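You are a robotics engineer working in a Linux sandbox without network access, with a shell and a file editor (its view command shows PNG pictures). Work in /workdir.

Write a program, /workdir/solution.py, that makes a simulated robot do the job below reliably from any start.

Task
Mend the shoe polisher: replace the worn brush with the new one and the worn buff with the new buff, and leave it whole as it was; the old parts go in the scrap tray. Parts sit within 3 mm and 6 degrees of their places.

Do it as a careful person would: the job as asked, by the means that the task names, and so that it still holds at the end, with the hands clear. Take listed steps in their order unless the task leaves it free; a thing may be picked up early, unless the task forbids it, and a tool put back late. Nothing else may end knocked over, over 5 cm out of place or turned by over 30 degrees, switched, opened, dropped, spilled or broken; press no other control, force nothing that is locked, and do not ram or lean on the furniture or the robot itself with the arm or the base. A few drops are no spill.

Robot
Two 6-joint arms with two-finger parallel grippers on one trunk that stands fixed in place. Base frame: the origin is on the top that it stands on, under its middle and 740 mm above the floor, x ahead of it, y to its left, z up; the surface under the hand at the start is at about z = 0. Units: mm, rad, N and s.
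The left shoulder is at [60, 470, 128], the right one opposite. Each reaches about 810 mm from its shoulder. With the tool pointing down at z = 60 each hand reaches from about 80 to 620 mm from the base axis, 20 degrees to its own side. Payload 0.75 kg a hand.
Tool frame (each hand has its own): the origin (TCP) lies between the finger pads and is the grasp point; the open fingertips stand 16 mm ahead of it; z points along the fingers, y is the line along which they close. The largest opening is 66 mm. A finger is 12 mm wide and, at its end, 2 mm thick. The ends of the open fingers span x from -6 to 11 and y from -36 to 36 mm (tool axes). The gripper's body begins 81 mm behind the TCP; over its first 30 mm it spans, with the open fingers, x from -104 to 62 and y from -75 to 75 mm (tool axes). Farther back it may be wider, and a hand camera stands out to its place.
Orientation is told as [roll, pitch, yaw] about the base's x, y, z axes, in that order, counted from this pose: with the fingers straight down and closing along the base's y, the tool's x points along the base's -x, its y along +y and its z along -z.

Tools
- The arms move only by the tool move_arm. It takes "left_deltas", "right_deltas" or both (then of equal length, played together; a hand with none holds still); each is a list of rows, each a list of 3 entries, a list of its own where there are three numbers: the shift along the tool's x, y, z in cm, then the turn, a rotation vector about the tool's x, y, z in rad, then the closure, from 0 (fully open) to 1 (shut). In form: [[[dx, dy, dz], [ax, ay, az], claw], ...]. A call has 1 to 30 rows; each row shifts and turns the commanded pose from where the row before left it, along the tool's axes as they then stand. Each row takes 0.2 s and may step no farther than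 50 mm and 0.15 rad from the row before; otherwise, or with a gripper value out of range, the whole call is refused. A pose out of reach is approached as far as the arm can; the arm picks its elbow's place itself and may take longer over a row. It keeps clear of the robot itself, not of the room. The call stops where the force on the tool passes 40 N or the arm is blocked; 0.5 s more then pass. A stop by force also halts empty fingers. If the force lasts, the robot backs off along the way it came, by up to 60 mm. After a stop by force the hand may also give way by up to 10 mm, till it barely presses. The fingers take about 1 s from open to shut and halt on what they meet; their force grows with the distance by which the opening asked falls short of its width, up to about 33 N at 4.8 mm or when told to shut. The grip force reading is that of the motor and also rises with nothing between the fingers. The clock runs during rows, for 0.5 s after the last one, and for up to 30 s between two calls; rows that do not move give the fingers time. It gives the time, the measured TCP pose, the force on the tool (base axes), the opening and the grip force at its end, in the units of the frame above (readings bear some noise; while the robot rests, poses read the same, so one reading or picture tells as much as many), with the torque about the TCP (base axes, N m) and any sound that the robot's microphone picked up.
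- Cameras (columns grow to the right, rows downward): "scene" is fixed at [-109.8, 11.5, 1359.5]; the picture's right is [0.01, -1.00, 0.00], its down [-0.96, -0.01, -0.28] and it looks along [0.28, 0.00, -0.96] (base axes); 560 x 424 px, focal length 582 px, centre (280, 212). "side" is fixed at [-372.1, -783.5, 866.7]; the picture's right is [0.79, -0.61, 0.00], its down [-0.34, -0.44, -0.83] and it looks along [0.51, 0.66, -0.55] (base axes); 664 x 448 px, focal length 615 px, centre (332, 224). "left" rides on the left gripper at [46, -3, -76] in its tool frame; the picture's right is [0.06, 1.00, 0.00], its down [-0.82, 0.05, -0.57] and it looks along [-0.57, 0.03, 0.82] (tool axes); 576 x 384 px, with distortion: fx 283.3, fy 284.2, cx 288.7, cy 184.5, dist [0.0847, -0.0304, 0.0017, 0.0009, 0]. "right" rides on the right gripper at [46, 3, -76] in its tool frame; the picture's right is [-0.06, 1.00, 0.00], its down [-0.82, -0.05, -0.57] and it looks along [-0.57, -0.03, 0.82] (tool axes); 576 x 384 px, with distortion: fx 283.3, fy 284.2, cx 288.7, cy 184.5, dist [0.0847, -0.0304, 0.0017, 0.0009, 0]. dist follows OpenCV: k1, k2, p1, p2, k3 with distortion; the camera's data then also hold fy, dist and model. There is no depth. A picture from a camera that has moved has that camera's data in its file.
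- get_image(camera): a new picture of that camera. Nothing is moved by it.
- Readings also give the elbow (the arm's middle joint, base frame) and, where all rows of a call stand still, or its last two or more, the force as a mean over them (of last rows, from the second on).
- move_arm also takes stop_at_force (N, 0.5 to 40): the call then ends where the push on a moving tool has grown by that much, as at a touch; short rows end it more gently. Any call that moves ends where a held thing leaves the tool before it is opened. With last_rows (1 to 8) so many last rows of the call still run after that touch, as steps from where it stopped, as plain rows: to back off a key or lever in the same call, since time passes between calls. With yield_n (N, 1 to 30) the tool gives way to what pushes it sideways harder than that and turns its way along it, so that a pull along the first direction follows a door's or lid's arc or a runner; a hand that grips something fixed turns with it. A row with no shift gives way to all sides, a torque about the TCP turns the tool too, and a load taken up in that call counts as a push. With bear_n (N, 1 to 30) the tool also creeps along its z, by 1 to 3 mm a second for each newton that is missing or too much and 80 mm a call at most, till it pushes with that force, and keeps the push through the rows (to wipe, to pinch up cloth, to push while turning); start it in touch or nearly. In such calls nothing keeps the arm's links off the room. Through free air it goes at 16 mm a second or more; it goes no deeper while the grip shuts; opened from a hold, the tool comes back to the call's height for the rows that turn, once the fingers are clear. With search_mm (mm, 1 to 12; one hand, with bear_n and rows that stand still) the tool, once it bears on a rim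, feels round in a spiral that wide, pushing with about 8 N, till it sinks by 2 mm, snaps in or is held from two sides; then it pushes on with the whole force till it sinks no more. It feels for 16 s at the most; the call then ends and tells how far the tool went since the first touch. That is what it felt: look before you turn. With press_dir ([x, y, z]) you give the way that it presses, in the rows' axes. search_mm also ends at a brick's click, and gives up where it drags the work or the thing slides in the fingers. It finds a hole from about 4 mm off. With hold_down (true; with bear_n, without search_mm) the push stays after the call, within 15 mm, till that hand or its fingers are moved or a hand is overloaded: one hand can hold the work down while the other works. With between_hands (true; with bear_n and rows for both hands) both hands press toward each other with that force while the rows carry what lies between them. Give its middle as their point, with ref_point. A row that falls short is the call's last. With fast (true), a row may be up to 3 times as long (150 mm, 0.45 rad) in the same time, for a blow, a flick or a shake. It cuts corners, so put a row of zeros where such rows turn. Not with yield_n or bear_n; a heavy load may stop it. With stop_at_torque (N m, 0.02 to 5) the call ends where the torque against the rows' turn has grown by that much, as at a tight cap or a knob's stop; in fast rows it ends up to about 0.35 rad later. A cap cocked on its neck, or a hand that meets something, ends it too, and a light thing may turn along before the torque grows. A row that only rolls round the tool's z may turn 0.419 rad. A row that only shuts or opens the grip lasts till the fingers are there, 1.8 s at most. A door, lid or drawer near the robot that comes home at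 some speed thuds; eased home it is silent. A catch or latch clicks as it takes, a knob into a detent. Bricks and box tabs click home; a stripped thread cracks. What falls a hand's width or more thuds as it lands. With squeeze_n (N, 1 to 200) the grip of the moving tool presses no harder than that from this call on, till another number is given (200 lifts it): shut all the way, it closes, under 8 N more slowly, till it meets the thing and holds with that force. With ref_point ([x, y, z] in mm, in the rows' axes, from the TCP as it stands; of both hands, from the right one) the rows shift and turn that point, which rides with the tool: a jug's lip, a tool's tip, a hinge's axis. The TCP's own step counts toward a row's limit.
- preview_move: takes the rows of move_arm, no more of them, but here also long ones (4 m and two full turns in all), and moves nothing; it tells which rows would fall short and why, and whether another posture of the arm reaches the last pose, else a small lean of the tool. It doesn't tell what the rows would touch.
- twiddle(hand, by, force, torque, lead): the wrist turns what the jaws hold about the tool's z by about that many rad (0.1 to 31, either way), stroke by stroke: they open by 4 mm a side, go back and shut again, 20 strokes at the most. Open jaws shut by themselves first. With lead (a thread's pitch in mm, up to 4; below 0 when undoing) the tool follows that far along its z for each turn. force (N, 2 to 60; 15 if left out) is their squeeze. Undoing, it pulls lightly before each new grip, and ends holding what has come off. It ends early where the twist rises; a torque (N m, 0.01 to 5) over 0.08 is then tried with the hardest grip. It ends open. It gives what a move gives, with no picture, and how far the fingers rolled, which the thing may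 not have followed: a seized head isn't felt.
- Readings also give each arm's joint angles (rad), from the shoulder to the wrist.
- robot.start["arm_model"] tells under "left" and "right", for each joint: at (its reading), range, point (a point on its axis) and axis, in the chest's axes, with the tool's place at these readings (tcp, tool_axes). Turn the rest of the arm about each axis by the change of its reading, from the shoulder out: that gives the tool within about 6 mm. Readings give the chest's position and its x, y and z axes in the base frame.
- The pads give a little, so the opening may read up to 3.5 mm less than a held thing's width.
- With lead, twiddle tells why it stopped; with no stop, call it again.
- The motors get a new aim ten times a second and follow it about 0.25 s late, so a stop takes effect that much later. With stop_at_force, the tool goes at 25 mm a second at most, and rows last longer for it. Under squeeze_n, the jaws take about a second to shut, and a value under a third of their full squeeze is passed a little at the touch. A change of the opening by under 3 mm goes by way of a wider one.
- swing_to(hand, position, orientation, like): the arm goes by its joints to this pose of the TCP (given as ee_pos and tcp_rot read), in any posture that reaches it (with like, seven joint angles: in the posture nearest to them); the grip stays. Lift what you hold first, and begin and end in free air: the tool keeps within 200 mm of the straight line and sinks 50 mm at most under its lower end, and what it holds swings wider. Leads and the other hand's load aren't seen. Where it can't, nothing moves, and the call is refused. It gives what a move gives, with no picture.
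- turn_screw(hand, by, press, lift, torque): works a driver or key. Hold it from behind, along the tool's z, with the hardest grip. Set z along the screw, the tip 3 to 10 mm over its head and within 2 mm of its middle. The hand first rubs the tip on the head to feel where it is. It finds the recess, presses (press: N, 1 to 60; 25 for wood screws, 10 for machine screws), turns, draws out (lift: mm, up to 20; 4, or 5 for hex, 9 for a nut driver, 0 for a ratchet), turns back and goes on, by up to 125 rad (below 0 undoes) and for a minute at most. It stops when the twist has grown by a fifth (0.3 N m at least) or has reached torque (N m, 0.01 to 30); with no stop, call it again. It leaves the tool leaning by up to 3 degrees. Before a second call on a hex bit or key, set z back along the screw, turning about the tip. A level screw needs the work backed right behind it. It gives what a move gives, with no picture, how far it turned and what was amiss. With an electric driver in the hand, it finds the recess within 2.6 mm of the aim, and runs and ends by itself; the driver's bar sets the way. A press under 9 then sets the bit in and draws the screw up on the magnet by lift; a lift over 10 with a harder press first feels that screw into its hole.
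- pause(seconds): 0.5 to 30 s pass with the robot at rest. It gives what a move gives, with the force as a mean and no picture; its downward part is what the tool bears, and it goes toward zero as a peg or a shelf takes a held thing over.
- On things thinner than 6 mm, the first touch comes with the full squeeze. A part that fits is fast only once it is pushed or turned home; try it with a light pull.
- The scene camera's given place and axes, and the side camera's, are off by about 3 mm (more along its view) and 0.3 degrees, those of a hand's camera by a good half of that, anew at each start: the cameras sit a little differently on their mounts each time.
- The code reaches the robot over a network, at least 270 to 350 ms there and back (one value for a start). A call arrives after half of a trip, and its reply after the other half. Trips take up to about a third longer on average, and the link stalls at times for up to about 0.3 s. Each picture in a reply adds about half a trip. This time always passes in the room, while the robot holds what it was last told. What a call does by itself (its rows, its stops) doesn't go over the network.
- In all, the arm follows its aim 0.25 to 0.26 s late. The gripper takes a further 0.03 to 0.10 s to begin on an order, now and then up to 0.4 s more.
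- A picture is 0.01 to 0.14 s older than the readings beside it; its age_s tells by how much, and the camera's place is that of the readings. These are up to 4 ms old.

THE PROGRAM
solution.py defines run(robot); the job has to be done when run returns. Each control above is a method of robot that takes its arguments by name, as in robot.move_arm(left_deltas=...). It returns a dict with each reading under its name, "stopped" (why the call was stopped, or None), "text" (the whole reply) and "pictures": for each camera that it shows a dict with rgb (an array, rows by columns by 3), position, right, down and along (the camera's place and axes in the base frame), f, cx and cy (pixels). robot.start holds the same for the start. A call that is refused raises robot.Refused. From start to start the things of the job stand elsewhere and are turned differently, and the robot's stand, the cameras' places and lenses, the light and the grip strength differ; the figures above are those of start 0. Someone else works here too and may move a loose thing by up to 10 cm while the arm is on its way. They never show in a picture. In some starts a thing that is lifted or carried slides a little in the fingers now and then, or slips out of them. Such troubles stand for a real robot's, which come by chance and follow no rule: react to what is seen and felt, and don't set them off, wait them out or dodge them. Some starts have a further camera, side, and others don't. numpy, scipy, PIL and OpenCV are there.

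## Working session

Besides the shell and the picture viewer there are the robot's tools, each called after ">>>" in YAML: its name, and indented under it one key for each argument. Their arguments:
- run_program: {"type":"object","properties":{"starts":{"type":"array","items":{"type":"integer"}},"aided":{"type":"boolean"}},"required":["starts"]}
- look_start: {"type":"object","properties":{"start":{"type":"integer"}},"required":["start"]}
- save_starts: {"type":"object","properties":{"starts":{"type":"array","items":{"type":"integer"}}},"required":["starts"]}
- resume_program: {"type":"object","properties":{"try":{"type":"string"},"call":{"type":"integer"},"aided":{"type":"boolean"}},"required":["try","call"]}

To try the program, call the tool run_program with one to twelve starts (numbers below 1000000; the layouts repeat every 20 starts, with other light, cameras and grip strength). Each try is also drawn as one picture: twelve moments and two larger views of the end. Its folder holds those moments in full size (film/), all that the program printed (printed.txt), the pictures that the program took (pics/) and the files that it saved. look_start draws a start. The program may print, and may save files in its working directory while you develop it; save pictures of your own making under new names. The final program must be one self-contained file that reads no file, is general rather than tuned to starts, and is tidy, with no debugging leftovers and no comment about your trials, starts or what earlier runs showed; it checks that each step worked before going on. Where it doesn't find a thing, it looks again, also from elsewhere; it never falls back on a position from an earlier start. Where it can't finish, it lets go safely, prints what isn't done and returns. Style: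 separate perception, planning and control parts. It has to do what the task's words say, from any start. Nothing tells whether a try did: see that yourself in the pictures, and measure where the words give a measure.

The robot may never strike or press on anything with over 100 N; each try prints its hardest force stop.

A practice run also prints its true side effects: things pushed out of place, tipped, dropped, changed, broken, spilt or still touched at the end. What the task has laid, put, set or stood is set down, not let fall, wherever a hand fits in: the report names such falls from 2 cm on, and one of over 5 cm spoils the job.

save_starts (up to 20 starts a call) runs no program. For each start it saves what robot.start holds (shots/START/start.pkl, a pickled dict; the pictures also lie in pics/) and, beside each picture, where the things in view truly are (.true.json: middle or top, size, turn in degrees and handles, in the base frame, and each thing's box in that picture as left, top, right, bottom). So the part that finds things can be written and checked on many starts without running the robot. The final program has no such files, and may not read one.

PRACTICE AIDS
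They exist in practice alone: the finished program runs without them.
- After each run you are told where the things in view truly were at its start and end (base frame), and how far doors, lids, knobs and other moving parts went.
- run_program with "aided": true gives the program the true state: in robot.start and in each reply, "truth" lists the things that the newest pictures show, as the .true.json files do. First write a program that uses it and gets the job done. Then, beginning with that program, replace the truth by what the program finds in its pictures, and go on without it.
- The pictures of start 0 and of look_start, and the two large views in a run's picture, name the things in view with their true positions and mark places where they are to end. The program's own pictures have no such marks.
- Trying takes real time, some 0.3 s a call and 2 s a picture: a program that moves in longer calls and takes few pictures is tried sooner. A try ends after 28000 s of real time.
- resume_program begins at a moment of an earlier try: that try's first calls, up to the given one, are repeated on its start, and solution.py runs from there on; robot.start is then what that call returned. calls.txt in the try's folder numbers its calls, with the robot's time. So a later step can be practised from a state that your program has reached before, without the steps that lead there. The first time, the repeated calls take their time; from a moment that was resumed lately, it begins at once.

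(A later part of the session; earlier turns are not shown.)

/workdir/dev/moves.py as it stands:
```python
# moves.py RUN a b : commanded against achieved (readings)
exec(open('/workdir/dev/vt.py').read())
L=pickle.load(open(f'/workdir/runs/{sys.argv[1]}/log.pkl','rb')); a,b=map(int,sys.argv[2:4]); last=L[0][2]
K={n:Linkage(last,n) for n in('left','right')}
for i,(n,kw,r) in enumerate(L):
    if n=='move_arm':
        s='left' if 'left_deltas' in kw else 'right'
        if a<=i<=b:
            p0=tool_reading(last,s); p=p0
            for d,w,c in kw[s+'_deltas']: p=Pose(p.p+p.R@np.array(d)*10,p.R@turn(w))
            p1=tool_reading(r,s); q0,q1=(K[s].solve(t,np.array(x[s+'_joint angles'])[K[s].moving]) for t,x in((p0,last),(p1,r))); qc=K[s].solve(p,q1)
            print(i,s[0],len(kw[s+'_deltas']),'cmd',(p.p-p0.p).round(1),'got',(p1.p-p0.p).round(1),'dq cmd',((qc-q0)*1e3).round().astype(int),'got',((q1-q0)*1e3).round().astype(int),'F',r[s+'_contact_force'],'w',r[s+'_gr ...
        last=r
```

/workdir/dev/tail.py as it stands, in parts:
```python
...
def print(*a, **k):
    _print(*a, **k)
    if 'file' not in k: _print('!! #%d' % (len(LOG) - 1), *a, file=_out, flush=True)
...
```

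>>> run_program:
  starts: [2,10,4,6,7,8,9,12,13,14,15,16]
  aided: true

```text
start 2: the program ran to its end; ended at 591 s after 289 calls; force stops 0; side effects: none; picture: runs/016_start2/film.png
truly, at the start (base frame, mm): new brush middle [349.0, 215.0, 63.0], turned -23.0 degrees; shaft spacer middle [235.0, 120.0, 95.0], turned 90.0 degrees; new buff middle [355.0, -244.0, 63.0], turned -13.0 degrees; shaft spacer middle [235.0, -170.0, 95.0], turned -90.0 degrees; end cap middle [235.0, 140.0, 95.0], turned 90.0 degrees; end cap middle [235.0, -190.0, 95.0], turned 90.0 degrees; worn brush middle [235.0, 94.0, 95.0], turned 90.0 degrees; worn buff middle [235.0, -144.0, 95.0], turned -90.0 degrees; scrap tray top [405.0, -25.0, 4.0], turned -90.0 degrees; wheel cradle middle [349.0, 215.0, 13.0], turned -113.0 degrees; scrap tray middle [405.0, -25.0, 15.0], turned -90.0 degrees; wheel cradle middle [355.0, -244.0, 13.0], turned -103.0 degrees; leaflet middle [586.0, -39.0, 133.0], turned -90.0 degrees; shoe nozzle middle [301.0, 485.0, 43.0], turned -90.0 degrees
truly, at the end (base frame, mm): new brush middle [235.0, 94.0, 95.0], turned 0.0 degrees; shaft spacer middle [235.0, 119.0, 95.0], turned 0.0 degrees; new buff middle [235.0, -144.0, 95.0], turned 180.0 degrees; shaft spacer middle [235.0, -170.0, 95.0], turned 179.0 degrees; end cap middle [235.0, 140.0, 95.0], turned -180.0 degrees; end cap middle [235.0, -190.0, 95.0], turned 0.0 degrees; worn brush middle [405.0, -83.0, 22.0], turned 91.0 degrees; worn buff middle [404.0, 36.0, 22.0], turned 89.0 degrees; scrap tray top [405.0, -25.0, 4.0], turned -90.0 degrees; shoe nozzle middle [301.0, 485.0, 43.0], turned -90.0 degrees; shoe nozzle middle [301.0, 565.0, 43.0],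 turned -90.0 degrees; short air tube middle [410.0, 485.0, 45.0], turned -90.0 degrees; long air tube middle [410.0, 565.0, 70.0], turned -90.0 degrees; timer knob middle [195.0, 485.0, 9.0], turned -90.0 degrees; scent cartridge middle [195.0, 565.0, 20.0], turned -90.0 degrees; wheel cradle middle [355.0, -244.0, 13.0], turned -103.0 degrees

start 10: the program ran to its end; ended at 254 s after 122 calls; force stops 0; side effects: worn wheel left is still touched; picture: runs/016_start10/film.png
truly, at the start (base frame, mm): new brush middle [324.0, 235.0, 63.0], turned -3.0 degrees; shaft spacer middle [285.0, 20.0, 95.0], turned 90.0 degrees; new buff middle [351.0, -415.0, 63.0], turned 34.0 degrees; shaft spacer middle [285.0, -270.0, 95.0], turned -90.0 degrees; end cap middle [285.0, 40.0, 95.0], turned 90.0 degrees; end cap middle [285.0, -290.0, 95.0], turned 90.0 degrees; worn brush middle [285.0, -6.0, 95.0], turned 90.0 degrees; worn buff middle [285.0, -244.0, 95.0], turned -90.0 degrees; scrap tray top [339.0, 28.0, 4.0], turned -19.0 degrees; scrap tray middle [339.0, 28.0, 15.0], turned -19.0 degrees; wheel cradle middle [351.0, -415.0, 13.0], turned -56.0 degrees; wheel cradle middle [324.0, 235.0, 13.0], turned -93.0 degrees; leaflet middle [622.0, -116.0, 133.0], turned -91.0 degrees; shoe nozzle middle [351.0, 385.0, 43.0], turned -90.0 degrees; timer knob middle [245.0, 385.0, 9.0], turned -90.0 degrees; short air tube middle [460.0, 385.0, 45.0], turned -90.0 degrees
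truly, at the end (base frame, mm): new brush middle [324.0, 235.0, 63.0], turned -3.0 degrees; shaft spacer middle [150.0, 256.0, 7.0], turned -180.0 degrees; new buff middle [351.0, -415.0, 63.0], turned 34.0 degrees; shaft spacer middle [285.0, -270.0, 95.0], turned -90.0 degrees; end cap middle [75.0, 155.0, 12.0], turned 30.0 degrees; end cap middle [285.0, -290.0, 95.0], turned 90.0 degrees; worn brush middle [274.0, 88.0, 126.0], turned -80.0 degrees; worn buff middle [285.0, -244.0, 95.0], turned -90.0 degrees; scrap tray top [339.0, 28.0, 4.0], turned -19.0 degrees; scrap tray middle [339.0, 28.0, 15.0], turned -19.0 degrees; wheel cradle middle [324.0, 235.0, 13.0], turned -93.0 degrees; wheel cradle middle [351.0, -415.0, 13.0], turned -56.0 degrees; shoe nozzle middle [351.0, 385.0, 43.0], turned -90.0 degrees; timer knob middle [245.0, 385.0, 9.0], turned -90.0 degrees; leaflet middle [622.0, -116.0, 133.0], turned -91.0 degrees; short air tube middle [460.0, 385.0, 45.0], turned -90.0 degrees
Trying again: the arm was held up on its way.
Trying again: something lies under the worn brush.
Trying again: something lies under the worn brush.
Trying again: something lies under the worn brush.
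Trying again: something lies under the worn brush.
Trying again: something lies under the worn brush.
Not done: replacing the brush and replacing the buff, because the worn brush could not be handled.
The left hand is not clear: there is no free route.

start 4: the program ran to its end; ended at 643 s after 315 calls; force stops 0; side effects: none; picture: runs/016_start4/film.png
truly, at the start (base frame, mm): new brush middle [397.0, 231.0, 63.0], turned 32.0 degrees; shaft spacer middle [235.0, 170.0, 95.0], turned 90.0 degrees; new buff middle [287.0, -319.0, 63.0], turned 7.0 degrees; shaft spacer middle [235.0, -120.0, 95.0], turned -90.0 degrees; end cap middle [235.0, 190.0, 95.0], turned 90.0 degrees; end cap middle [235.0, -140.0, 95.0], turned 90.0 degrees; worn brush middle [235.0, 144.0, 95.0], turned 90.0 degrees; worn buff middle [235.0, -94.0, 95.0], turned -90.0 degrees; scrap tray top [378.0, -55.0, 4.0], turned -99.0 degrees; scrap tray middle [378.0, -55.0, 15.0], turned -99.0 degrees; wheel cradle middle [397.0, 231.0, 13.0], turned -58.0 degrees; wheel cradle middle [287.0, -319.0, 13.0], turned -83.0 degrees; leaflet middle [586.0, 27.0, 133.0], turned -90.0 degrees
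truly, at the end (base frame, mm): new brush middle [235.0, 144.0, 95.0], turned 0.0 degrees; shaft spacer middle [235.0, 169.0, 95.0], turned 0.0 degrees; new buff middle [235.0, -94.0, 95.0], turned 180.0 degrees; shaft spacer middle [235.0, -119.0, 95.0], turned 0.0 degrees; end cap middle [235.0, 190.0, 95.0], turned 180.0 degrees; end cap middle [235.0, -140.0, 95.0], turned 0.0 degrees; worn brush middle [388.0, 11.0, 22.0], turned 82.0 degrees; worn buff middle [363.0, -115.0, 22.0], turned 104.0 degrees; scrap tray top [378.0, -55.0, 4.0], turned -99.0 degrees; shoe nozzle middle [301.0, 535.0, 43.0], turned -90.0 degrees; short air tube middle [410.0, 535.0, 45.0], turned -90.0 degrees; shoe nozzle middle [301.0, 615.0, 43.0], turned -90.0 degrees; wheel cradle middle [287.0, -319.0, 13.0], turned -83.0 degrees; long air tube middle [410.0, 615.0, 70.0], turned -90.0 degrees; timer knob middle [195.0, 535.0, 9.0], turned -90.0 degrees; scent cartridge middle [195.0, 615.0, 20.0], turned -90.0 degrees

start 6: the program ran to its end; ended at 665 s after 308 calls; force stops 0; side effects: none; picture: runs/016_start6/film.png
truly, at the start (base frame, mm): new brush middle [360.0, 342.0, 63.0], turned 1.0 degrees; shaft spacer middle [285.0, 120.0, 95.0], turned 90.0 degrees; new buff middle [425.0, -354.0, 63.0], turned 29.0 degrees; shaft spacer middle [285.0, -170.0, 95.0], turned -90.0 degrees; end cap middle [285.0, 140.0, 95.0], turned 90.0 degrees; end cap middle [285.0, -190.0, 95.0], turned 90.0 degrees; worn brush middle [285.0, 94.0, 95.0], turned 90.0 degrees; worn buff middle [285.0, -144.0, 95.0], turned -90.0 degrees; scrap tray top [439.0, -125.0, 4.0], turned -86.0 degrees; scrap tray middle [439.0, -125.0, 15.0], turned -86.0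 degrees; wheel cradle middle [360.0, 342.0, 13.0], turned -89.0 degrees; wheel cradle middle [425.0, -354.0, 13.0], turned -61.0 degrees; leaflet middle [637.0, -37.0, 133.0], turned -91.0 degrees
truly, at the end (base frame, mm): new brush middle [285.0, 94.0, 95.0], turned 180.0 degrees; shaft spacer middle [285.0, 119.0, 95.0], turned 180.0 degrees; new buff middle [285.0, -144.0, 95.0], turned -180.0 degrees; shaft spacer middle [285.0, -169.0, 95.0], turned 0.0 degrees; end cap middle [285.0, 140.0, 95.0], turned -180.0 degrees; end cap middle [285.0, -190.0, 95.0], turned -180.0 degrees; worn brush middle [437.0, -58.0, 22.0], turned 93.0 degrees; worn buff middle [446.0, -189.0, 22.0], turned -85.0 degrees; scrap tray top [439.0, -125.0, 4.0], turned -86.0 degrees; shoe nozzle middle [351.0, 485.0, 43.0], turned -90.0 degrees; shoe nozzle middle [351.0, 565.0, 43.0], turned -90.0 degrees; timer knob middle [245.0, 485.0, 9.0], turned -90.0 degrees; short air tube middle [460.0, 485.0, 45.0], turned -90.0 degrees; long air tube middle [460.0, 565.0, 70.0], turned -90.0 degrees; wheel cradle middle [360.0, 342.0, 13.0], turned -89.0 degrees; scent cartridge middle [245.0, 565.0, 20.0], turned -90.0 degrees
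Trying again: the new buff slipped out of the fingers.

start 7: the program ran to its end; ended at 682 s after 308 calls; force stops 0; side effects: none; picture: runs/016_start7/film.png
truly, at the start (base frame, mm): new brush middle [316.0, 270.0, 63.0], turned -30.0 degrees; shaft spacer middle [285.0, 170.0, 95.0], turned 90.0 degrees; new buff middle [338.0, -319.0, 63.0], turned 21.0 degrees; shaft spacer middle [285.0, -120.0, 95.0], turned -90.0 degrees; end cap middle [285.0, 190.0, 95.0], turned 90.0 degrees; end cap middle [285.0, -140.0, 95.0], turned 90.0 degrees; worn brush middle [285.0, 144.0, 95.0], turned 90.0 degrees; worn buff middle [285.0, -94.0, 95.0], turned -90.0 degrees; scrap tray top [428.0, -59.0, 4.0], turned 83.0 degrees; scrap tray middle [428.0, -59.0, 15.0], turned 83.0 degrees; wheel cradle middle [316.0, 270.0, 13.0], turned -120.0 degrees; wheel cradle middle [338.0, -319.0, 13.0], turned -69.0 degrees; leaflet middle [634.0, 25.0, 133.0], turned -90.0 degrees
truly, at the end (base frame, mm): new brush middle [285.0, 144.0, 95.0], turned 0.0 degrees; shaft spacer middle [285.0, 170.0, 95.0], turned 0.0 degrees; new buff middle [285.0, -94.0, 95.0], turned 180.0 degrees; shaft spacer middle [285.0, -119.0, 95.0], turned -1.0 degrees; end cap middle [285.0, 190.0, 95.0], turned 180.0 degrees; end cap middle [285.0, -140.0, 95.0], turned 0.0 degrees; worn brush middle [435.0, 5.0, 22.0], turned 84.0 degrees; worn buff middle [417.0, -129.0, 22.0], turned 105.0 degrees; scrap tray top [428.0, -59.0, 4.0], turned 83.0 degrees; shoe nozzle middle [351.0, 535.0, 43.0], turned -90.0 degrees; timer knob middle [245.0, 535.0, 9.0], turned -90.0 degrees; shoe nozzle middle [351.0, 615.0, 43.0], turned -90.0 degrees; wheel cradle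 middle [338.0, -319.0, 13.0], turned -69.0 degrees; short air tube middle [460.0, 535.0, 45.0], turned -90.0 degrees; wheel cradle middle [326.0, 286.0, 13.0], turned -120.0 degrees; scent cartridge middle [245.0, 615.0, 20.0], turned -90.0 degrees
Trying again: the brush spacer slipped out of the fingers.

start 8: the program ran to its end; ended at 608 s after 288 calls; force stops 0; side effects: none; picture: runs/016_start8/film.png
truly, at the start (base frame, mm): new brush middle [280.0, 312.0, 63.0], turned 39.0 degrees; shaft spacer middle [235.0, 170.0, 95.0], turned 90.0 degrees; new buff middle [401.0, -284.0, 63.0], turned -27.0 degrees; shaft spacer middle [235.0, -120.0, 95.0], turned -90.0 degrees; end cap middle [235.0, 190.0, 95.0], turned 90.0 degrees; end cap middle [235.0, -140.0, 95.0], turned 90.0 degrees; worn brush middle [235.0, 144.0, 95.0], turned 90.0 degrees; worn buff middle [235.0, -94.0, 95.0], turned -90.0 degrees; scrap tray top [405.0, 25.0, 4.0], turned -90.0 degrees; wheel cradle middle [280.0, 312.0, 13.0], turned -51.0 degrees; scrap tray middle [405.0, 25.0, 15.0], turned -90.0 degrees; leaflet middle [588.0, 30.0, 133.0], turned -91.0 degrees; wheel cradle middle [401.0, -284.0, 13.0], turned -117.0 degrees; shoe nozzle middle [301.0, 535.0, 43.0], turned -90.0 degrees
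truly, at the end (base frame, mm): new brush middle [235.0, 144.0, 95.0], turned 0.0 degrees; shaft spacer middle [235.0, 170.0, 95.0], turned 180.0 degrees; new buff middle [235.0, -94.0, 95.0], turned 180.0 degrees; shaft spacer middle [235.0, -119.0, 95.0], turned 0.0 degrees; end cap middle [235.0, 190.0, 95.0], turned 180.0 degrees; end cap middle [235.0, -140.0, 95.0], turned 0.0 degrees; worn brush middle [405.0, 96.0, 22.0], turned 91.0 degrees; worn buff middle [407.0, -38.0, 22.0], turned 88.0 degrees; scrap tray top [405.0, 25.0, 4.0], turned -90.0 degrees; shoe nozzle middle [301.0, 535.0, 43.0], turned -90.0 degrees; short air tube middle [410.0, 535.0, 45.0], turned -90.0 degrees; shoe nozzle middle [301.0, 615.0, 43.0], turned -90.0 degrees; long air tube middle [410.0, 615.0, 70.0], turned -90.0 degrees; wheel cradle middle [280.0, 312.0, 13.0], turned -51.0 degrees; timer knob middle [195.0, 535.0, 9.0], turned -90.0 degrees; wheel cradle middle [401.0, -284.0, 13.0], turned -117.0 degrees

start 9: the program ran to its end; ended at 583 s after 287 calls; force stops 0; side effects: none; picture: runs/016_start9/film.png
truly, at the start (base frame, mm): new brush middle [384.0, 216.0, 63.0], turned -26.0 degrees; shaft spacer middle [285.0, 20.0, 95.0], turned 90.0 degrees; new buff middle [480.0, -425.0, 63.0], turned -22.0 degrees; shaft spacer middle [285.0, -270.0, 95.0], turned -90.0 degrees; end cap middle [285.0, 40.0, 95.0], turned 90.0 degrees; end cap middle [285.0, -290.0, 95.0], turned 90.0 degrees; worn brush middle [285.0, -6.0, 95.0], turned 90.0 degrees; worn buff middle [285.0, -244.0, 95.0], turned -90.0 degrees; scrap tray top [455.0, -125.0, 4.0], turned -90.0 degrees; shoe nozzle middle [351.0, 465.0, 43.0], turned -90.0 degrees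; shoe nozzle middle [351.0, 385.0, 43.0], turned -90.0 degrees; long air tube middle [460.0, 465.0, 70.0], turned -90.0 degrees; scent cartridge middle [245.0, 465.0, 20.0], turned -90.0 degrees; timer knob middle [245.0, 385.0, 9.0], turned -90.0 degrees; short air tube middle [460.0, 385.0, 45.0], turned -90.0 degrees; shoe dryer base middle [350.0, 695.0, 38.0], turned -90.0 degrees
truly, at the end (base frame, mm): new brush middle [285.0, -6.0, 95.0], turned 180.0 degrees; shaft spacer middle [285.0, 20.0, 95.0], turned 180.0 degrees; new buff middle [285.0, -244.0, 95.0], turned 0.0 degrees; shaft spacer middle [285.0, -270.0, 95.0], turned 180.0 degrees; end cap middle [285.0, 40.0, 95.0], turned 180.0 degrees; end cap middle [285.0, -290.0, 95.0], turned 0.0 degrees; worn brush middle [456.0, -49.0, 22.0], turned 74.0 degrees; worn buff middle [452.0, -190.0, 22.0], turned 89.0 degrees; scrap tray top [455.0, -125.0, 4.0], turned -90.0 degrees; shoe nozzle middle [351.0, 465.0, 43.0], turned -90.0 degrees; shoe nozzle middle [351.0, 385.0, 43.0], turned -90.0 degrees; scent cartridge middle [245.0, 465.0, 20.0], turned -90.0 degrees; long air tube middle [460.0, 465.0, 70.0], turned -90.0 degrees; timer knob middle [245.0, 385.0, 9.0], turned -90.0 degrees; short air tube middle [460.0, 385.0, 45.0], turned -90.0 degrees; wheel cradle middle [480.0, -425.0, 13.0], turned -112.0 degrees

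start 12: the program ran to its end; ended at 634 s after 300 calls; force stops 0; side effects: none; picture: runs/016_start12/film.png
truly, at the start (base frame, mm): new brush middle [468.0, 196.0, 63.0], turned -25.0 degrees; shaft spacer middle [285.0, 20.0, 95.0], turned 90.0 degrees; new buff middle [332.0, -442.0, 63.0], turned 25.0 degrees; shaft spacer middle [285.0, -270.0, 95.0], turned -90.0 degrees; end cap middle [285.0, 40.0, 95.0], turned 90.0 degrees; end cap middle [285.0, -290.0, 95.0], turned 90.0 degrees; worn brush middle [285.0, -6.0, 95.0], turned 90.0 degrees; worn buff middle [285.0, -244.0, 95.0], turned -90.0 degrees; scrap tray top [455.0, -125.0, 4.0], turned -90.0 degrees; long air tube middle [460.0, 465.0, 70.0], turned -90.0 degrees; shoe nozzle middle [351.0, 465.0, 43.0], turned -90.0 degrees; shoe nozzle middle [351.0, 385.0, 43.0], turned -90.0 degrees; short air tube middle [460.0, 385.0, 45.0], turned -90.0 degrees; timer knob middle [245.0, 385.0, 9.0], turned -90.0 degrees; wheel cradle middle [332.0, -442.0, 13.0], turned -65.0 degrees; shoe dryer base middle [350.0, 695.0, 38.0], turned -90.0 degrees
truly, at the end (base frame, mm): new brush middle [285.0, -6.0, 95.0], turned -180.0 degrees; shaft spacer middle [285.0, 19.0, 95.0], turned 1.0 degrees; new buff middle [285.0, -244.0, 95.0], turned -180.0 degrees; shaft spacer middle [285.0, -269.0, 95.0], turned 180.0 degrees; end cap middle [285.0, 40.0, 95.0], turned 180.0 degrees; end cap middle [285.0, -290.0, 95.0], turned 0.0 degrees; worn brush middle [457.0, -55.0, 22.0], turned 73.0 degrees; worn buff middle [456.0, -196.0, 22.0], turned 67.0 degrees; scrap tray top [455.0, -125.0, 4.0], turned -90.0 degrees; shoe nozzle middle [351.0, 465.0, 43.0], turned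 -90.0 degrees; shoe nozzle middle [351.0, 385.0, 43.0], turned -90.0 degrees; long air tube middle [460.0, 465.0, 70.0], turned -90.0 degrees; wheel cradle middle [332.0, -442.0, 13.0], turned -65.0 degrees; timer knob middle [245.0, 385.0, 9.0], turned -90.0 degrees; short air tube middle [460.0, 385.0, 45.0], turned -90.0 degrees; wheel cradle middle [468.0, 196.0, 13.0], turned -115.0 degrees

start 13: the program ran to its end; ended at 661 s after 306 calls; force stops 0; side effects: none; picture: runs/016_start13/film.png
truly, at the start (base frame, mm): new brush middle [262.0, 226.0, 63.0], turned 19.0 degrees; shaft spacer middle [235.0, 70.0, 95.0], turned 90.0 degrees; new buff middle [322.0, -363.0, 63.0], turned 38.0 degrees; shaft spacer middle [235.0, -220.0, 95.0], turned -90.0 degrees; end cap middle [235.0, 90.0, 95.0], turned 90.0 degrees; end cap middle [235.0, -240.0, 95.0], turned 90.0 degrees; worn brush middle [235.0, 44.0, 95.0], turned 90.0 degrees; worn buff middle [235.0, -194.0, 95.0], turned -90.0 degrees; scrap tray top [405.0, -75.0, 4.0], turned -90.0 degrees; wheel cradle middle [262.0, 226.0, 13.0], turned -71.0 degrees; scrap tray middle [405.0, -75.0, 15.0], turned -90.0 degrees; wheel cradle middle [322.0, -363.0, 13.0], turned -52.0 degrees; leaflet middle [591.0, -128.0, 133.0], turned -91.0 degrees; shoe nozzle middle [301.0, 435.0, 43.0], turned -90.0 degrees
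truly, at the end (base frame, mm): new brush middle [235.0, 44.0, 95.0], turned -180.0 degrees; shaft spacer middle [235.0, 69.0, 95.0], turned 180.0 degrees; new buff middle [235.0, -194.0, 95.0], turned 0.0 degrees; shaft spacer middle [235.0, -219.0, 95.0], turned 180.0 degrees; end cap middle [235.0, 90.0, 95.0], turned 180.0 degrees; end cap middle [235.0, -241.0, 95.0], turned 0.0 degrees; worn brush middle [406.0, -4.0, 22.0], turned 90.0 degrees; worn buff middle [406.0, -144.0, 22.0], turned 90.0 degrees; scrap tray top [405.0, -75.0, 4.0], turned -90.0 degrees; shoe nozzle middle [301.0, 435.0, 43.0], turned -90.0 degrees; shoe nozzle middle [301.0, 515.0, 43.0], turned -90.0 degrees; long air tube middle [410.0, 515.0, 70.0], turned -90.0 degrees; short air tube middle [410.0, 435.0, 45.0], turned -90.0 degrees; wheel cradle middle [322.0, -363.0, 13.0], turned -52.0 degrees; scent cartridge middle [195.0, 515.0, 20.0], turned -90.0 degrees; timer knob middle [195.0, 435.0, 9.0], turned -90.0 degrees

start 14: the program ran to its end; ended at 638 s after 311 calls; force stops 0; side effects: none; picture: runs/016_start14/film.png
truly, at the start (base frame, mm): new brush middle [398.0, 375.0, 63.0], turned -35.0 degrees; shaft spacer middle [285.0, 170.0, 95.0], turned 90.0 degrees; new buff middle [323.0, -285.0, 63.0], turned -7.0 degrees; shaft spacer middle [285.0, -120.0, 95.0], turned -90.0 degrees; end cap middle [285.0, 190.0, 95.0], turned 90.0 degrees; end cap middle [285.0, -140.0, 95.0], turned 90.0 degrees; worn brush middle [285.0, 144.0, 95.0], turned 90.0 degrees; worn buff middle [285.0, -94.0, 95.0], turned -90.0 degrees; scrap tray top [425.0, 75.0, 4.0], turned 97.0 degrees; scrap tray middle [425.0, 75.0, 15.0], turned 97.0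 degrees; wheel cradle middle [398.0, 375.0, 13.0], turned -125.0 degrees; wheel cradle middle [323.0, -285.0, 13.0], turned -97.0 degrees; leaflet middle [638.0, 54.0, 133.0], turned -88.0 degrees; shoe nozzle middle [351.0, 535.0, 43.0], turned -90.0 degrees
truly, at the end (base frame, mm): new brush middle [285.0, 144.0, 95.0], turned 0.0 degrees; shaft spacer middle [285.0, 171.0, 95.0], turned 0.0 degrees; new buff middle [285.0, -94.0, 95.0], turned -180.0 degrees; shaft spacer middle [285.0, -119.0, 95.0], turned 0.0 degrees; end cap middle [285.0, 190.0, 95.0], turned -1.0 degrees; end cap middle [285.0, -140.0, 95.0], turned 0.0 degrees; worn brush middle [419.0, 136.0, 22.0], turned 97.0 degrees; worn buff middle [433.0, -7.0, 22.0], turned 96.0 degrees; scrap tray top [425.0, 75.0, 4.0], turned 97.0 degrees; shoe nozzle middle [351.0, 535.0, 43.0], turned -90.0 degrees; timer knob middle [245.0, 535.0, 9.0], turned -90.0 degrees; shoe nozzle middle [351.0, 615.0, 43.0], turned -90.0 degrees; wheel cradle middle [398.0, 375.0, 13.0], turned -125.0 degrees; short air tube middle [460.0, 535.0, 45.0], turned -90.0 degrees; long air tube middle [460.0, 615.0, 70.0], turned -90.0 degrees; scent cartridge middle [245.0, 615.0, 20.0], turned -90.0 degrees

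start 15: the program ran to its end; ended at 651 s after 317 calls; force stops 0; side effects: none; picture: runs/016_start15/film.png
truly, at the start (base frame, mm): new brush middle [363.0, 271.0, 63.0], turned -9.0 degrees; shaft spacer middle [285.0, 120.0, 95.0], turned 90.0 degrees; new buff middle [279.0, -252.0, 63.0], turned 15.0 degrees; shaft spacer middle [285.0, -170.0, 95.0], turned -90.0 degrees; end cap middle [285.0, 140.0, 95.0], turned 90.0 degrees; end cap middle [285.0, -190.0, 95.0], turned 90.0 degrees; worn brush middle [285.0, 94.0, 95.0], turned 90.0 degrees; worn buff middle [285.0, -144.0, 95.0], turned -90.0 degrees; scrap tray top [433.0, 54.0, 4.0], turned -83.0 degrees; wheel cradle middle [363.0, 271.0, 13.0], turned -99.0 degrees; wheel cradle middle [279.0, -252.0, 13.0], turned -75.0 degrees; scrap tray middle [433.0, 54.0, 15.0], turned -83.0 degrees; shoe nozzle middle [351.0, 485.0, 43.0], turned -90.0 degrees; leaflet middle [632.0, -6.0, 133.0], turned -91.0 degrees; timer knob middle [245.0, 485.0, 9.0], turned -90.0 degrees; short air tube middle [460.0, 485.0, 45.0], turned -90.0 degrees
truly, at the end (base frame, mm): new brush middle [285.0, 94.0, 95.0], turned 0.0 degrees; shaft spacer middle [285.0, 119.0, 95.0], turned 0.0 degrees; new buff middle [285.0, -144.0, 95.0], turned 180.0 degrees; shaft spacer middle [285.0, -169.0, 95.0], turned 0.0 degrees; end cap middle [285.0, 140.0, 95.0], turned 180.0 degrees; end cap middle [285.0, -190.0, 95.0], turned 0.0 degrees; worn brush middle [441.0, -22.0, 22.0], turned 96.0 degrees; worn buff middle [425.0, 114.0, 22.0], turned 96.0 degrees; scrap tray top [433.0, 54.0, 4.0], turned -83.0 degrees; shoe nozzle middle [351.0, 485.0, 43.0], turned -90.0 degrees; shoe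 nozzle middle [351.0, 565.0, 43.0], turned -90.0 degrees; timer knob middle [245.0, 485.0, 9.0], turned -90.0 degrees; short air tube middle [460.0, 485.0, 45.0], turned -90.0 degrees; scent cartridge middle [245.0, 565.0, 20.0], turned -90.0 degrees; long air tube middle [460.0, 565.0, 70.0], turned -90.0 degrees; wheel cradle middle [281.0, -282.0, 13.0], turned -75.0 degrees

start 16: the program ran to its end; ended at 654 s after 317 calls; force stops 0; side effects: none; picture: runs/016_start16/film.png
truly, at the start (base frame, mm): new brush middle [398.0, 387.0, 63.0], turned 23.0 degrees; shaft spacer middle [285.0, 170.0, 95.0], turned 90.0 degrees; new buff middle [311.0, -206.0, 63.0], turned 14.0 degrees; shaft spacer middle [285.0, -120.0, 95.0], turned -90.0 degrees; end cap middle [285.0, 190.0, 95.0], turned 90.0 degrees; end cap middle [285.0, -140.0, 95.0], turned 90.0 degrees; worn brush middle [285.0, 144.0, 95.0], turned 90.0 degrees; worn buff middle [285.0, -94.0, 95.0], turned -90.0 degrees; scrap tray top [455.0, 25.0, 4.0], turned -90.0 degrees; wheel cradle middle [311.0, -206.0, 13.0], turned -76.0 degrees; scrap tray middle [455.0, 25.0, 15.0], turned -90.0 degrees; wheel cradle middle [398.0, 387.0, 13.0], turned -67.0 degrees; leaflet middle [640.0, 27.0, 133.0], turned -92.0 degrees; shoe nozzle middle [351.0, 535.0, 43.0], turned -90.0 degrees
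truly, at the end (base frame, mm): new brush middle [285.0, 144.0, 95.0], turned 0.0 degrees; shaft spacer middle [285.0, 169.0, 95.0], turned -180.0 degrees; new buff middle [285.0, -94.0, 95.0], turned 180.0 degrees; shaft spacer middle [285.0, -119.0, 95.0], turned 0.0 degrees; end cap middle [285.0, 190.0, 95.0], turned 0.0 degrees; end cap middle [285.0, -140.0, 95.0], turned 0.0 degrees; worn brush middle [455.0, 93.0, 22.0], turned 91.0 degrees; worn buff middle [455.0, -45.0, 22.0], turned 89.0 degrees; scrap tray top [455.0, 25.0, 4.0], turned -90.0 degrees; shoe nozzle middle [351.0, 535.0, 43.0], turned -90.0 degrees; timer knob middle [245.0, 535.0, 9.0], turned -90.0 degrees; shoe nozzle middle [351.0, 615.0, 43.0], turned -90.0 degrees; wheel cradle middle [398.0, 387.0, 13.0], turned -67.0 degrees; short air tube middle [460.0, 535.0, 45.0], turned -90.0 degrees; long air tube middle [460.0, 615.0, 70.0], turned -90.0 degrees; wheel cradle middle [321.0, -224.0, 13.0], turned -80.0 degrees
```

```bash
cd /workdir && wc -l src/*.py solution.py && ls runs | grep 016 | tr '\n' ' ' && echo && python3 dev/brief.py 016 | cut -c1-200
```

```text
   242 src/a_head.py
   142 src/b_view.py
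   123 src/d_survey.py
   200 src/e_fit.py
    66 src/f_figure.py
   156 src/g_things.py
   366 src/h_plan.py
   177 src/i_control.py
   424 src/j_job.py
  1969 solution.py
  3865 total
016_start10 016_start12 016_start13 016_start14 016_start15 016_start16 016_start2 016_start4 016_start6 016_start7 016_start8 016_start9 
== 016_start2
== 016_start4
    polisher #40 fit 0.63 L6501 P[239.3  27.2  95.3] a[  0. 100.   0.] d[ 0.3  9.7 -2.9] 0.1deg
#98 mount new brush
    #120 l lim 18 F [1.0, -0.4, 3.6] w 33.4 ['stopped in row 6 (left hand): FORCE']
    pushed False [-1.1 -0.2 17.1] sag [-1.9  0.5  3.1 -6.8 -1.6  1. ]
#158 mount brush cap
    pushed False [-1.3  0.4 10.2] sag [ -0.4  -2.    2.3 -36.2 -13.1  -3.5]
#189 park buff cap
    rest #206 fit 0.69 L192 P[ 124.  -178.5   11.3] a[ -1.  -0. 100.] d[-10.1  -7.3  -0.7] 0.6deg
== 016_start6
#42 park brush cap
    rest #58 fit 0.54 L210 P[149.3 178.5  11.3] a[  0.   0. 100.] d[ 2.9  1.9 -0.7] 0.2deg
#95 mount new brush
    hand #108 fit 0.70 L124 P[289.2 175.8  96.3] a[ -0. 100.   1.] d[-0.2  5.9  0. ] 0.0deg
    #115 l lim None F [0.0, -2.4, 2.7] w 33.5 ['the left tool went since the first touch: [-3.9, -49.1, 1.0]', 'stopped in row 1 (left hand): it sank and bears again, or is held from two sides']
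#199 scrap worn buff
    set_down P[ 446.4 -208.3   60.4] a[  4. -70.  71.] gap 5.7 q [ 0.9  0.9  0.8 -0.6  2.   0.7]
#218 mount new buff
    #230 r lim None F [-0.6, -0.1, 0.1] w 0.0 ['stopped in row 1 (right hand): the held thing left the tool']
    !! #230 Trying again: the new buff slipped out of the fingers.
#230 mount new buff
    #232 seek new buff
    strays #234 fit 0.55 L164 P[ 413.7 -318.2   54. ] a[-35.  94.   0.] fit 0.54 L166 P[ 410.9 -319.6   54. ] a[-35.  93.  -0.] fit 0.53 L171 P[ 423.2 -354.9   54. ] a[-66.  75.   0.]
    confirm True P[ 420.3 -354.9   62.5] a[-49.  87.   0.]
    #253 r lim None F [-0.5, -0.2, 1.8] w 33.5 ['the right tool went since the first touch: [0.2, 48.8, 0.1]', 'stopped in row 1 (right hand): it sank and bears again, or is held from two sides']
== 016_start7
#42 make_way new brush
    way [ 0. 20.  0.]
    way [12. 16.  0.]
#88 scrap worn brush
    set_down P[431.1 -16.9  58.5] a[  8.  68. -73.] gap 4.3 q [0.7 0.6 1.3 0.9 0.9 0.1]
#127 mount brush spacer
    rest #131 fit 0.05 L424 P[ 41.3 220.    7.5] a[ -1.   0. 100.] d[-5.   0.1  0. ] 0.0deg
    #131 seek brush spacer
    strays #133 fit 0.53 L226 P[ 54.9 133.7   7. ] a[  0.   0. 100.] fit 0.53 L226 P[ 54.9 133.7   7. ] a[  0.   0. 100.] fit 0.47 L145 P[53.5 -8.9 21. ] a[100.  -0.  -0.]
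    confirm True P[ 54.9 133.7   7. ] a[  0.   0. 100.]
    #144 l lim None F [1.0, -0.4, 0.8] w 0.0 ['stopped in row 8 (left hand): the held thing left the tool']
    !! #144 Trying again: the brush spacer slipped out of the fingers.
#144 mount brush spacer
    #145 seek brush spacer
    strays #147 fit 0.63 L267 P[ 54.9 107.8   7. ] a[ -0.   0. 100.] fit 0.62 L267 P[ 54.9 107.8   7. ] a[ -0.   0. 100.] fit 0.42 L158 P[ 20. -22.  21.] a[100.  -8.  -1.]
    confirm True P[ 54.9 107.8   7. ] a[ -0.   0. 100.]
== 016_start8
#59 park brush spacer
    hand #72 fit 0.53 L539 P[ 46.3 149.3  36.5] a[ 28. -17.  94.] d[ 0.4  0.2 -1.4] 0.3deg
#98 mount new brush
    #115 l lim None F [-1.0, -0.2, -0.1] w 33.5 ['the left tool went since the first touch: [1.0, -49.5, 0.6]', 'stopped in row 1 (left hand): it sank and bears again, or is held from two sides']
#170 park buff cap
    rest #187 fit 0.52 L197 P[ 101.6 -176.7   11.6] a[  0.   0. 100.] d[ 3.9 -2.3 -0.4] 0.1deg
#187 park buff spacer
    hand #197 fit 0.54 L543 P[ 199.6 -254.3   38.5] a[-16.  30.  94.] d[ 0.3  0.3 -1.2] 0.5deg
#203 scrap worn buff
    figure yellow #216 fit 0.52 L5352 P[ 385.9 -275.1   62.5] a[28. 96.  0.] [-8.   7.5  0. ]
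== 016_start9
#39 park brush cap
    rest #56 fit 0.49 L199 P[156.   78.2  11.5] a[  0.   0. 100.] d[ 3.5  2.7 -0.5] 0.1deg
#92 mount new brush
    #113 l lim None F [-2.0, 3.4, -1.0] w 33.6 ['the left tool went since the first touch: [0.2, -48.8, 0.3]', 'stopped in row 1 (left hand): it sank and bears again, or is held from two sides']
#217 mount new buff
    hand #230 fit 0.53 L129 P[ 285.6 -324.9   98.7] a[  -0. -100.    1.] d[1.1 2.  0. ] 0.1deg
    #235 r lim None F [-0.7, -0.8, 0.1] w 33.6 ['the right tool went since the first touch: [-0.9, 49.2, 0.7]', 'stopped in row 1 (right hand): it sank and bears again, or is held from two sides']
== 016_start10
#73 scrap worn brush
    closed #84 worn brush w 33.7 miss [1.  0.5 3.3] q [ 1.3  0.6  1.1 -0.3  1.4  1.3]
    !! #89 Trying again: the arm was held up on its way.
#89 scrap worn brush
    !! #99 Trying again: something lies under the worn brush.
#99 scrap worn brush
    !! #105 Trying again: something lies under the worn brush.
#105 scrap worn brush
    !! #110 Trying again: something lies under the worn brush.
#110 scrap worn brush
    !! #116 Trying again: something lies under the worn brush.
#116 scrap worn brush
    !! #122 Trying again: something lies under the worn brush.
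    !! #122 Not done: replacing the brush and replacing the buff, because the worn brush could not be handled.
    !! #122 The left hand is not clear: there is no free route.
== 016_start12
#54 park brush spacer
    closed #64 brush spacer w 41.0 miss [ 3.  -0.8  1.5] q [ 1.   0.3  1.7  0.4  0.7 -0.9]
#91 mount new brush
    hand #105 fit 0.58 L127 P[280.4  72.2  93.6] a[  1. 100.   1.] d[ 1.1 -3.7 -0. ] 0.2deg
#226 mount new buff
    hand #241 fit 0.57 L131 P[ 285.5 -326.3   94.7] a[  -0. -100.    1.] d[-0.1 -3.5  0. ] 0.0deg
== 016_start13
#96 mount new brush
    hand #109 fit 0.64 L127 P[234.3 123.   95.1] a[ -0. 100.   1.] d[1.  3.8 0. ] 0.2deg
#255 mount buff cap
    pushed False [-0.9  1.4 10.7] sag [  1.7   0.7  -0.  -12.2  -1.3  -5. ]
    pushed False [-3.7 -3.5 12.5] sag [-0.3 -3.5  0.4 -5.7 -5.2 -3.8]
    pushed False [-4.  -1.8 13.4] sag [-1.8  0.3  3.5 -0.3 -6.6  4.9]
== 016_start14
#98 mount new brush
    hand #113 fit 0.57 L135 P[283.8 221.8  97.4] a[  0. 100.   1.] d[-0.  -3.2 -0. ] 0.2deg
#123 mount brush spacer
    rest #127 fit 0.07 L407 P[ 36.9 159.5   7.7] a[ -1.   0. 100.] d[-11.6 -14.1   0. ] 0.0deg
    #127 seek brush spacer
    strays #129 fit 0.52 L238 P[  0.5 105.5   7. ] a[ -0.  -0. 100.] fit 0.52 L238 P[  0.5 105.5   7. ] a[ -0.  -0. 100.] fit 0.47 L148 P[ 24.7 -26.4  21. ] a[100.  -4.  -1.]
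    confirm True P[  0.5 105.5   7. ] a[ -0.  -0. 100.]
    shaft #151 fit 0.84 L499 P[284.9 174.3  95.5] a[  1. 100.   0.] d[ 0.2 -0.3  4.1] 0.4deg
== 016_start15
#167 make_way new buff
    way [  0. -36.   0.]
    way [  0. -32.   0.]
#221 scrap worn buff
    figure yellow #231 fit 0.59 L7021 P[ 276.5 -280.3   63.6] a[-48.  88.   0.] [0.5 8.  0. ]
#240 mount new buff
    #261 r lim None F [-0.3, -0.5, -0.4] w 33.5 ['the right tool went since the first touch: [-0.3, 48.3, -0.1]', 'stopped in row 1 (right hand): it sank and bears again, or is held from two sides']
== 016_start16
#99 mount new brush
    hand #114 fit 0.65 L126 P[284.4 223.7  91.4] a[ -0. 100.   1.] d[-4.8 -3.  -0. ] 0.2deg
    #119 l lim None F [0.6, 0.7, -1.5] w 33.3 ['the left tool went since the first touch: [-3.9, -48.9, 0.5]', 'stopped in row 1 (left hand): it sank and bears again, or is held from two sides']
#176 make_way new buff
    way [  0. -24.   0.]
    way [ 12. -20.   0.]
#191 park buff cap
    rest #209 fit 0.73 L199 P[ 170.7 -161.4   11.5] a[ -1.   0. 100.] d[-8.2 -9.9 -0.5] 0.3deg
#229 make_way new buff
    way [ 0. -4.  0.]
#247 mount new buff
    #266 r lim None F [1.0, 2.3, 1.3] w 33.6 ['the right tool went since the first touch: [4.6, 49.7, 0.7]', 'stopped in row 1 (right hand): it sank and bears again, or is held from two sides']
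```

View /workdir/runs/016_start10/film.png

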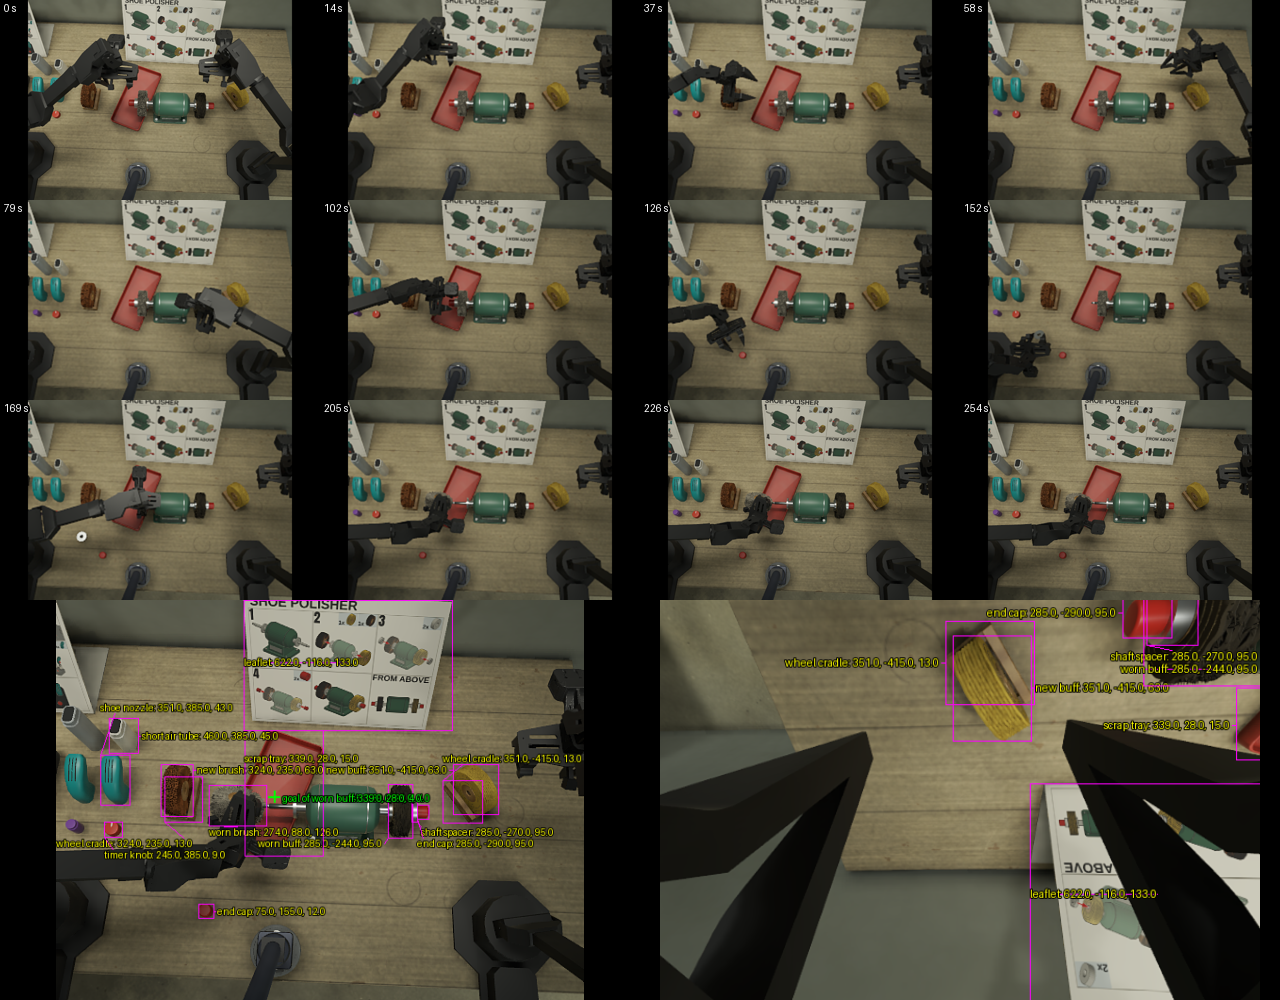

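```bash
cd /workdir; python3 dev/moves.py 016_start10 84 106 | cut -c1-210; sed -n '/#73 scrap/,/#105/p' runs/016_start10/trace.txt | cut -c1-200; python3 - <<'E'
import pickle
L=pickle.load(open('runs/016_start10/log.pkl','rb'))
for i in (86,89,97): print(i,L[i][0],[l for l in L[i][2]['text'].split('\n') if not l.startswith(('right','chest'))])
E
```

```text
84 l 2 cmd [ 1.  -1.  -3.2] got [-0.4  0.  -0.2] dq cmd [ 0  9 -4 -3 -1 -6] got [0 0 1 2 0 2] F [-1.2, 1.3, 0.3] w 33.7 
85 l 15 cmd [ 2.7 75.1  3. ] got [ 1.5 71.3 -0.2] dq cmd [ -58 -257  402   -5 -156  -19] got [ -53 -241  389   -3 -153  -16] F [1.7, -6.1, 0.4] w 33.7 
86 l 26 cmd [-13.  -23.7  -5.8] got [ 4.7  1.5 -6.6] dq cmd [  195   -95   375  -718  -394 -1193] got [  152  -123   418  -719  -371 -1184] F [0.0, 18.4, -0.5] w 33.7 
87 l 2 cmd [-12.3 -12.2   0.1] got [-1.4 -6.3  2.1] dq cmd [ 29   8 -11  -4 -14  -2] got [  7   8 -14  -8  -2  -9] F [0.2, 23.1, 5.4] w 33.0 
88 l 2 cmd [-1.5  0.5  6.3] got [-1.2 -1.4  0.5] dq cmd [  2 -17   2   6  -1  12] got [ 3  0 -2  1 -2  8] F [0.7, 15.3, 1.1] w 33.7 
89 l 2 cmd [-0.5  0.4 -0.7] got [-1.3 -1.2  1.2] dq cmd [  1   0   2   1  -1 -11] got [ 1 -4  1  2 -8 -5] F [1.7, 12.1, 0.3] w 34.0 
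90 l 6 cmd [ 4.4  2.9 -8.2] got [-25.4 -12.    0.9] dq cmd [-10  17   2  -3   1   1] got [ 58  -7   7  -3 -10  18] F [-7.4, 15.2, 3.9] w 34.0 
91 l 1 cmd [ 9.8  1.3 -0.2] got [-1.3 -5.9  0.1] dq cmd [-24   7 -11   6  -3 -15] got [  2  10 -16   4  -7 -12] F [-9.7, 12.5, 4.4] w 33.7 
92 l 1 cmd [7.  9.2 2.8] got [15.8  6.3  0.1] dq cmd [-16 -19  18  -2   6  -3] got [-39  -1  -3   9  -7 -25] F [0.2, -0.4, 0.3] w 33.7 
94 l 1 cmd [ -6.9  -1.9 -12.7] got [ 1.9 -0.3 -3. ] dq cmd [ 18  24  12 -19  -3  39] got [  1  11   4 -28   1  37] F [-1.1, 2.1, 4.1] w 33.7 
95 l 1 cmd [-4.2  0.4  5.9] got [-2.4  0.5 -2.4] dq cmd [  7 -20   6  10  -2  -4] got [4 1 3 6 1 2] F [1.4, -2.5, -0.2] w 33.7 
96 l 1 cmd [-2.1  0.2  0.1] got [-4.3  0.7 -3. ] dq cmd [ 4 -3  4  1  0 -6] got [ 8 -2 12 -1 -6  0] F [1.1, -5.1, 0.9] w 33.7 
97 l 6 cmd [  1.5   0.8 -35.8] got [-0.4  2.5 -5.3] dq cmd [ -6  66  37 -70 -48 104] got [  0   3  14 -10  -6  15] F [0.1, 1.4, -0.4] w 33.7 STOP
98 l 17 cmd [ -0.4   0.1 -36.5] got [ 0.2  1.  -2.4] dq cmd [ -2  67  43 -85 -55 124] got [-2  2  4  2 -4 -1] F [-0.6, 1.6, -0.6] w 33.7 STOP
99 l 1 cmd [-1.  -5.9 26.3] got [-0.2 -3.3 16.5] dq cmd [  5 -35 -41  35  26 -54] got [ -1 -24 -30  42  16 -67] F [0.8, 0.2, -1.1] w 33.7 
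101 l 1 cmd [ -0.    3.8 -17.9] got [-0.1 -0.1 -2. ] dq cmd [  0  27  24 -22 -11  37] got [  1   4   5 -11  -3  24] F [0.3, -0.4, 0.8] w 33.7 
102 l 1 cmd [ 0.9  0.1 -2.1] got [ 1.3  0.5 -2.3] dq cmd [  1   7   1 -12   3  16] got [  1   6   6 -21   1  27] F [1.1, -0.4, 1.6] w 33.7 
103 l 7 cmd [  1.    0.3 -31.5] got [  3.    3.6 -12.8] dq cmd [ -6  53  43 -75 -56 111] got [ -7  18  23 -30 -17  36] F [-0.7, 0.3, -0.4] w 33.7 STOP
104 l 16 cmd [ -3.3  -1.1 -37.7] got [-1.   0.5 -1.4] dq cmd [  5  69  45 -93 -57 135] got [ 1  1  0  9  0 -6] F [0.2, 2.6, -0.8] w 33.7 STOP
105 l 1 cmd [-2.8 -6.4 26.5] got [-1.1 -5.  15.5] dq cmd [  9 -37 -39  36  25 -52] got [  2 -18 -35  40  19 -64] F [0.4, 0.2, -0.1] w 33.7 
#73 scrap worn brush
      #79 l lim 15 F [-0.4, -1.8, 2.0] w 55.1 
      #80 l lim 15 F [-0.4, -0.8, 1.8] w 55.1 
    closed #84 worn brush w 33.7 miss [1.  0.5 3.3] q [ 1.3  0.6  1.1 -0.3  1.4  1.3]
      #85 l lim 30 F [1.7, -6.1, 0.4] w 33.7 
!! #89 Trying again: the arm was held up on its way.
#89 scrap worn brush
      #97 l lim 8 F [0.1, 1.4, -0.4] w 33.7 ['stopped in row 4 (left hand): FORCE']
      #98 l lim 8 F [-0.6, 1.6, -0.6] w 33.7 ['stopped in row 5 (left hand): FORCE']
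!! #99 Trying again: something lies under the worn brush.
#99 scrap worn brush
      #103 l lim 8 F [-0.7, 0.3, -0.4] w 33.7 ['stopped in row 5 (left hand): FORCE']
      #104 l lim 8 F [0.2, 2.6, -0.8] w 33.7 ['stopped in row 4 (left hand): FORCE']
!! #105 Trying again: something lies under the worn brush.
86 move_arm ['time: 194.4', 'left_ee_pos: [281.6, 61.8, 126.8]', 'left_tcp_rot: [0.853, 0.028, -1.862]', 'left_contact_force: [0.0, 18.4, -0.5]', 'left_moment: [0.31, -0.01, 0.2]', 'left_grip_width: 33.7', 'left_gripper_force: 28.2', 'left_joint angles: [1.365, 0.199, 0.0, 1.904, -1.042, 0.89, 0.124]', 'left_elbow: [83.9, 355.0, 409.9]', "left joints allow a turn about the tool's z of: [3.142, -2.793]"]
89 move_arm ['time: 198.1', 'left_ee_pos: [277.7, 52.9, 130.6]', 'left_tcp_rot: [0.861, 0.016, -1.887]', 'left_contact_force: [1.7, 12.1, 0.3]', 'left_moment: [0.46, -0.1, 0.2]', 'left_grip_width: 34.0', 'left_gripper_force: 27.7', 'left_joint angles: [1.377, 0.204, 0.0, 1.887, -1.045, 0.881, 0.119]', 'left_elbow: [83.1, 353.1, 410.0]', "left joints allow a turn about the tool's z of: [3.142, -2.793]"]
97 move_arm ['time: 211.0', 'left_ee_pos: [261.6, 44.7, 118.0]', 'left_tcp_rot: [0.855, 0.01, -1.934]', 'left_contact_force: [0.1, 1.4, -0.4]', 'left_moment: [-0.07, -0.05, 0.01]', 'left_grip_width: 33.7', 'left_gripper_force: 28.2', 'left_joint angles: [1.41, 0.22, 0.0, 1.909, -1.068, 0.848, 0.154]', 'left_elbow: [80.1, 347.9, 407.9]', "left joints allow a turn about the tool's z of: [3.142, -2.793]", "stopped in row 4 (left hand): the force on the tool changed by as much as was asked; the commanded pose now lies on the row's line, as far along as the tool got"]
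```

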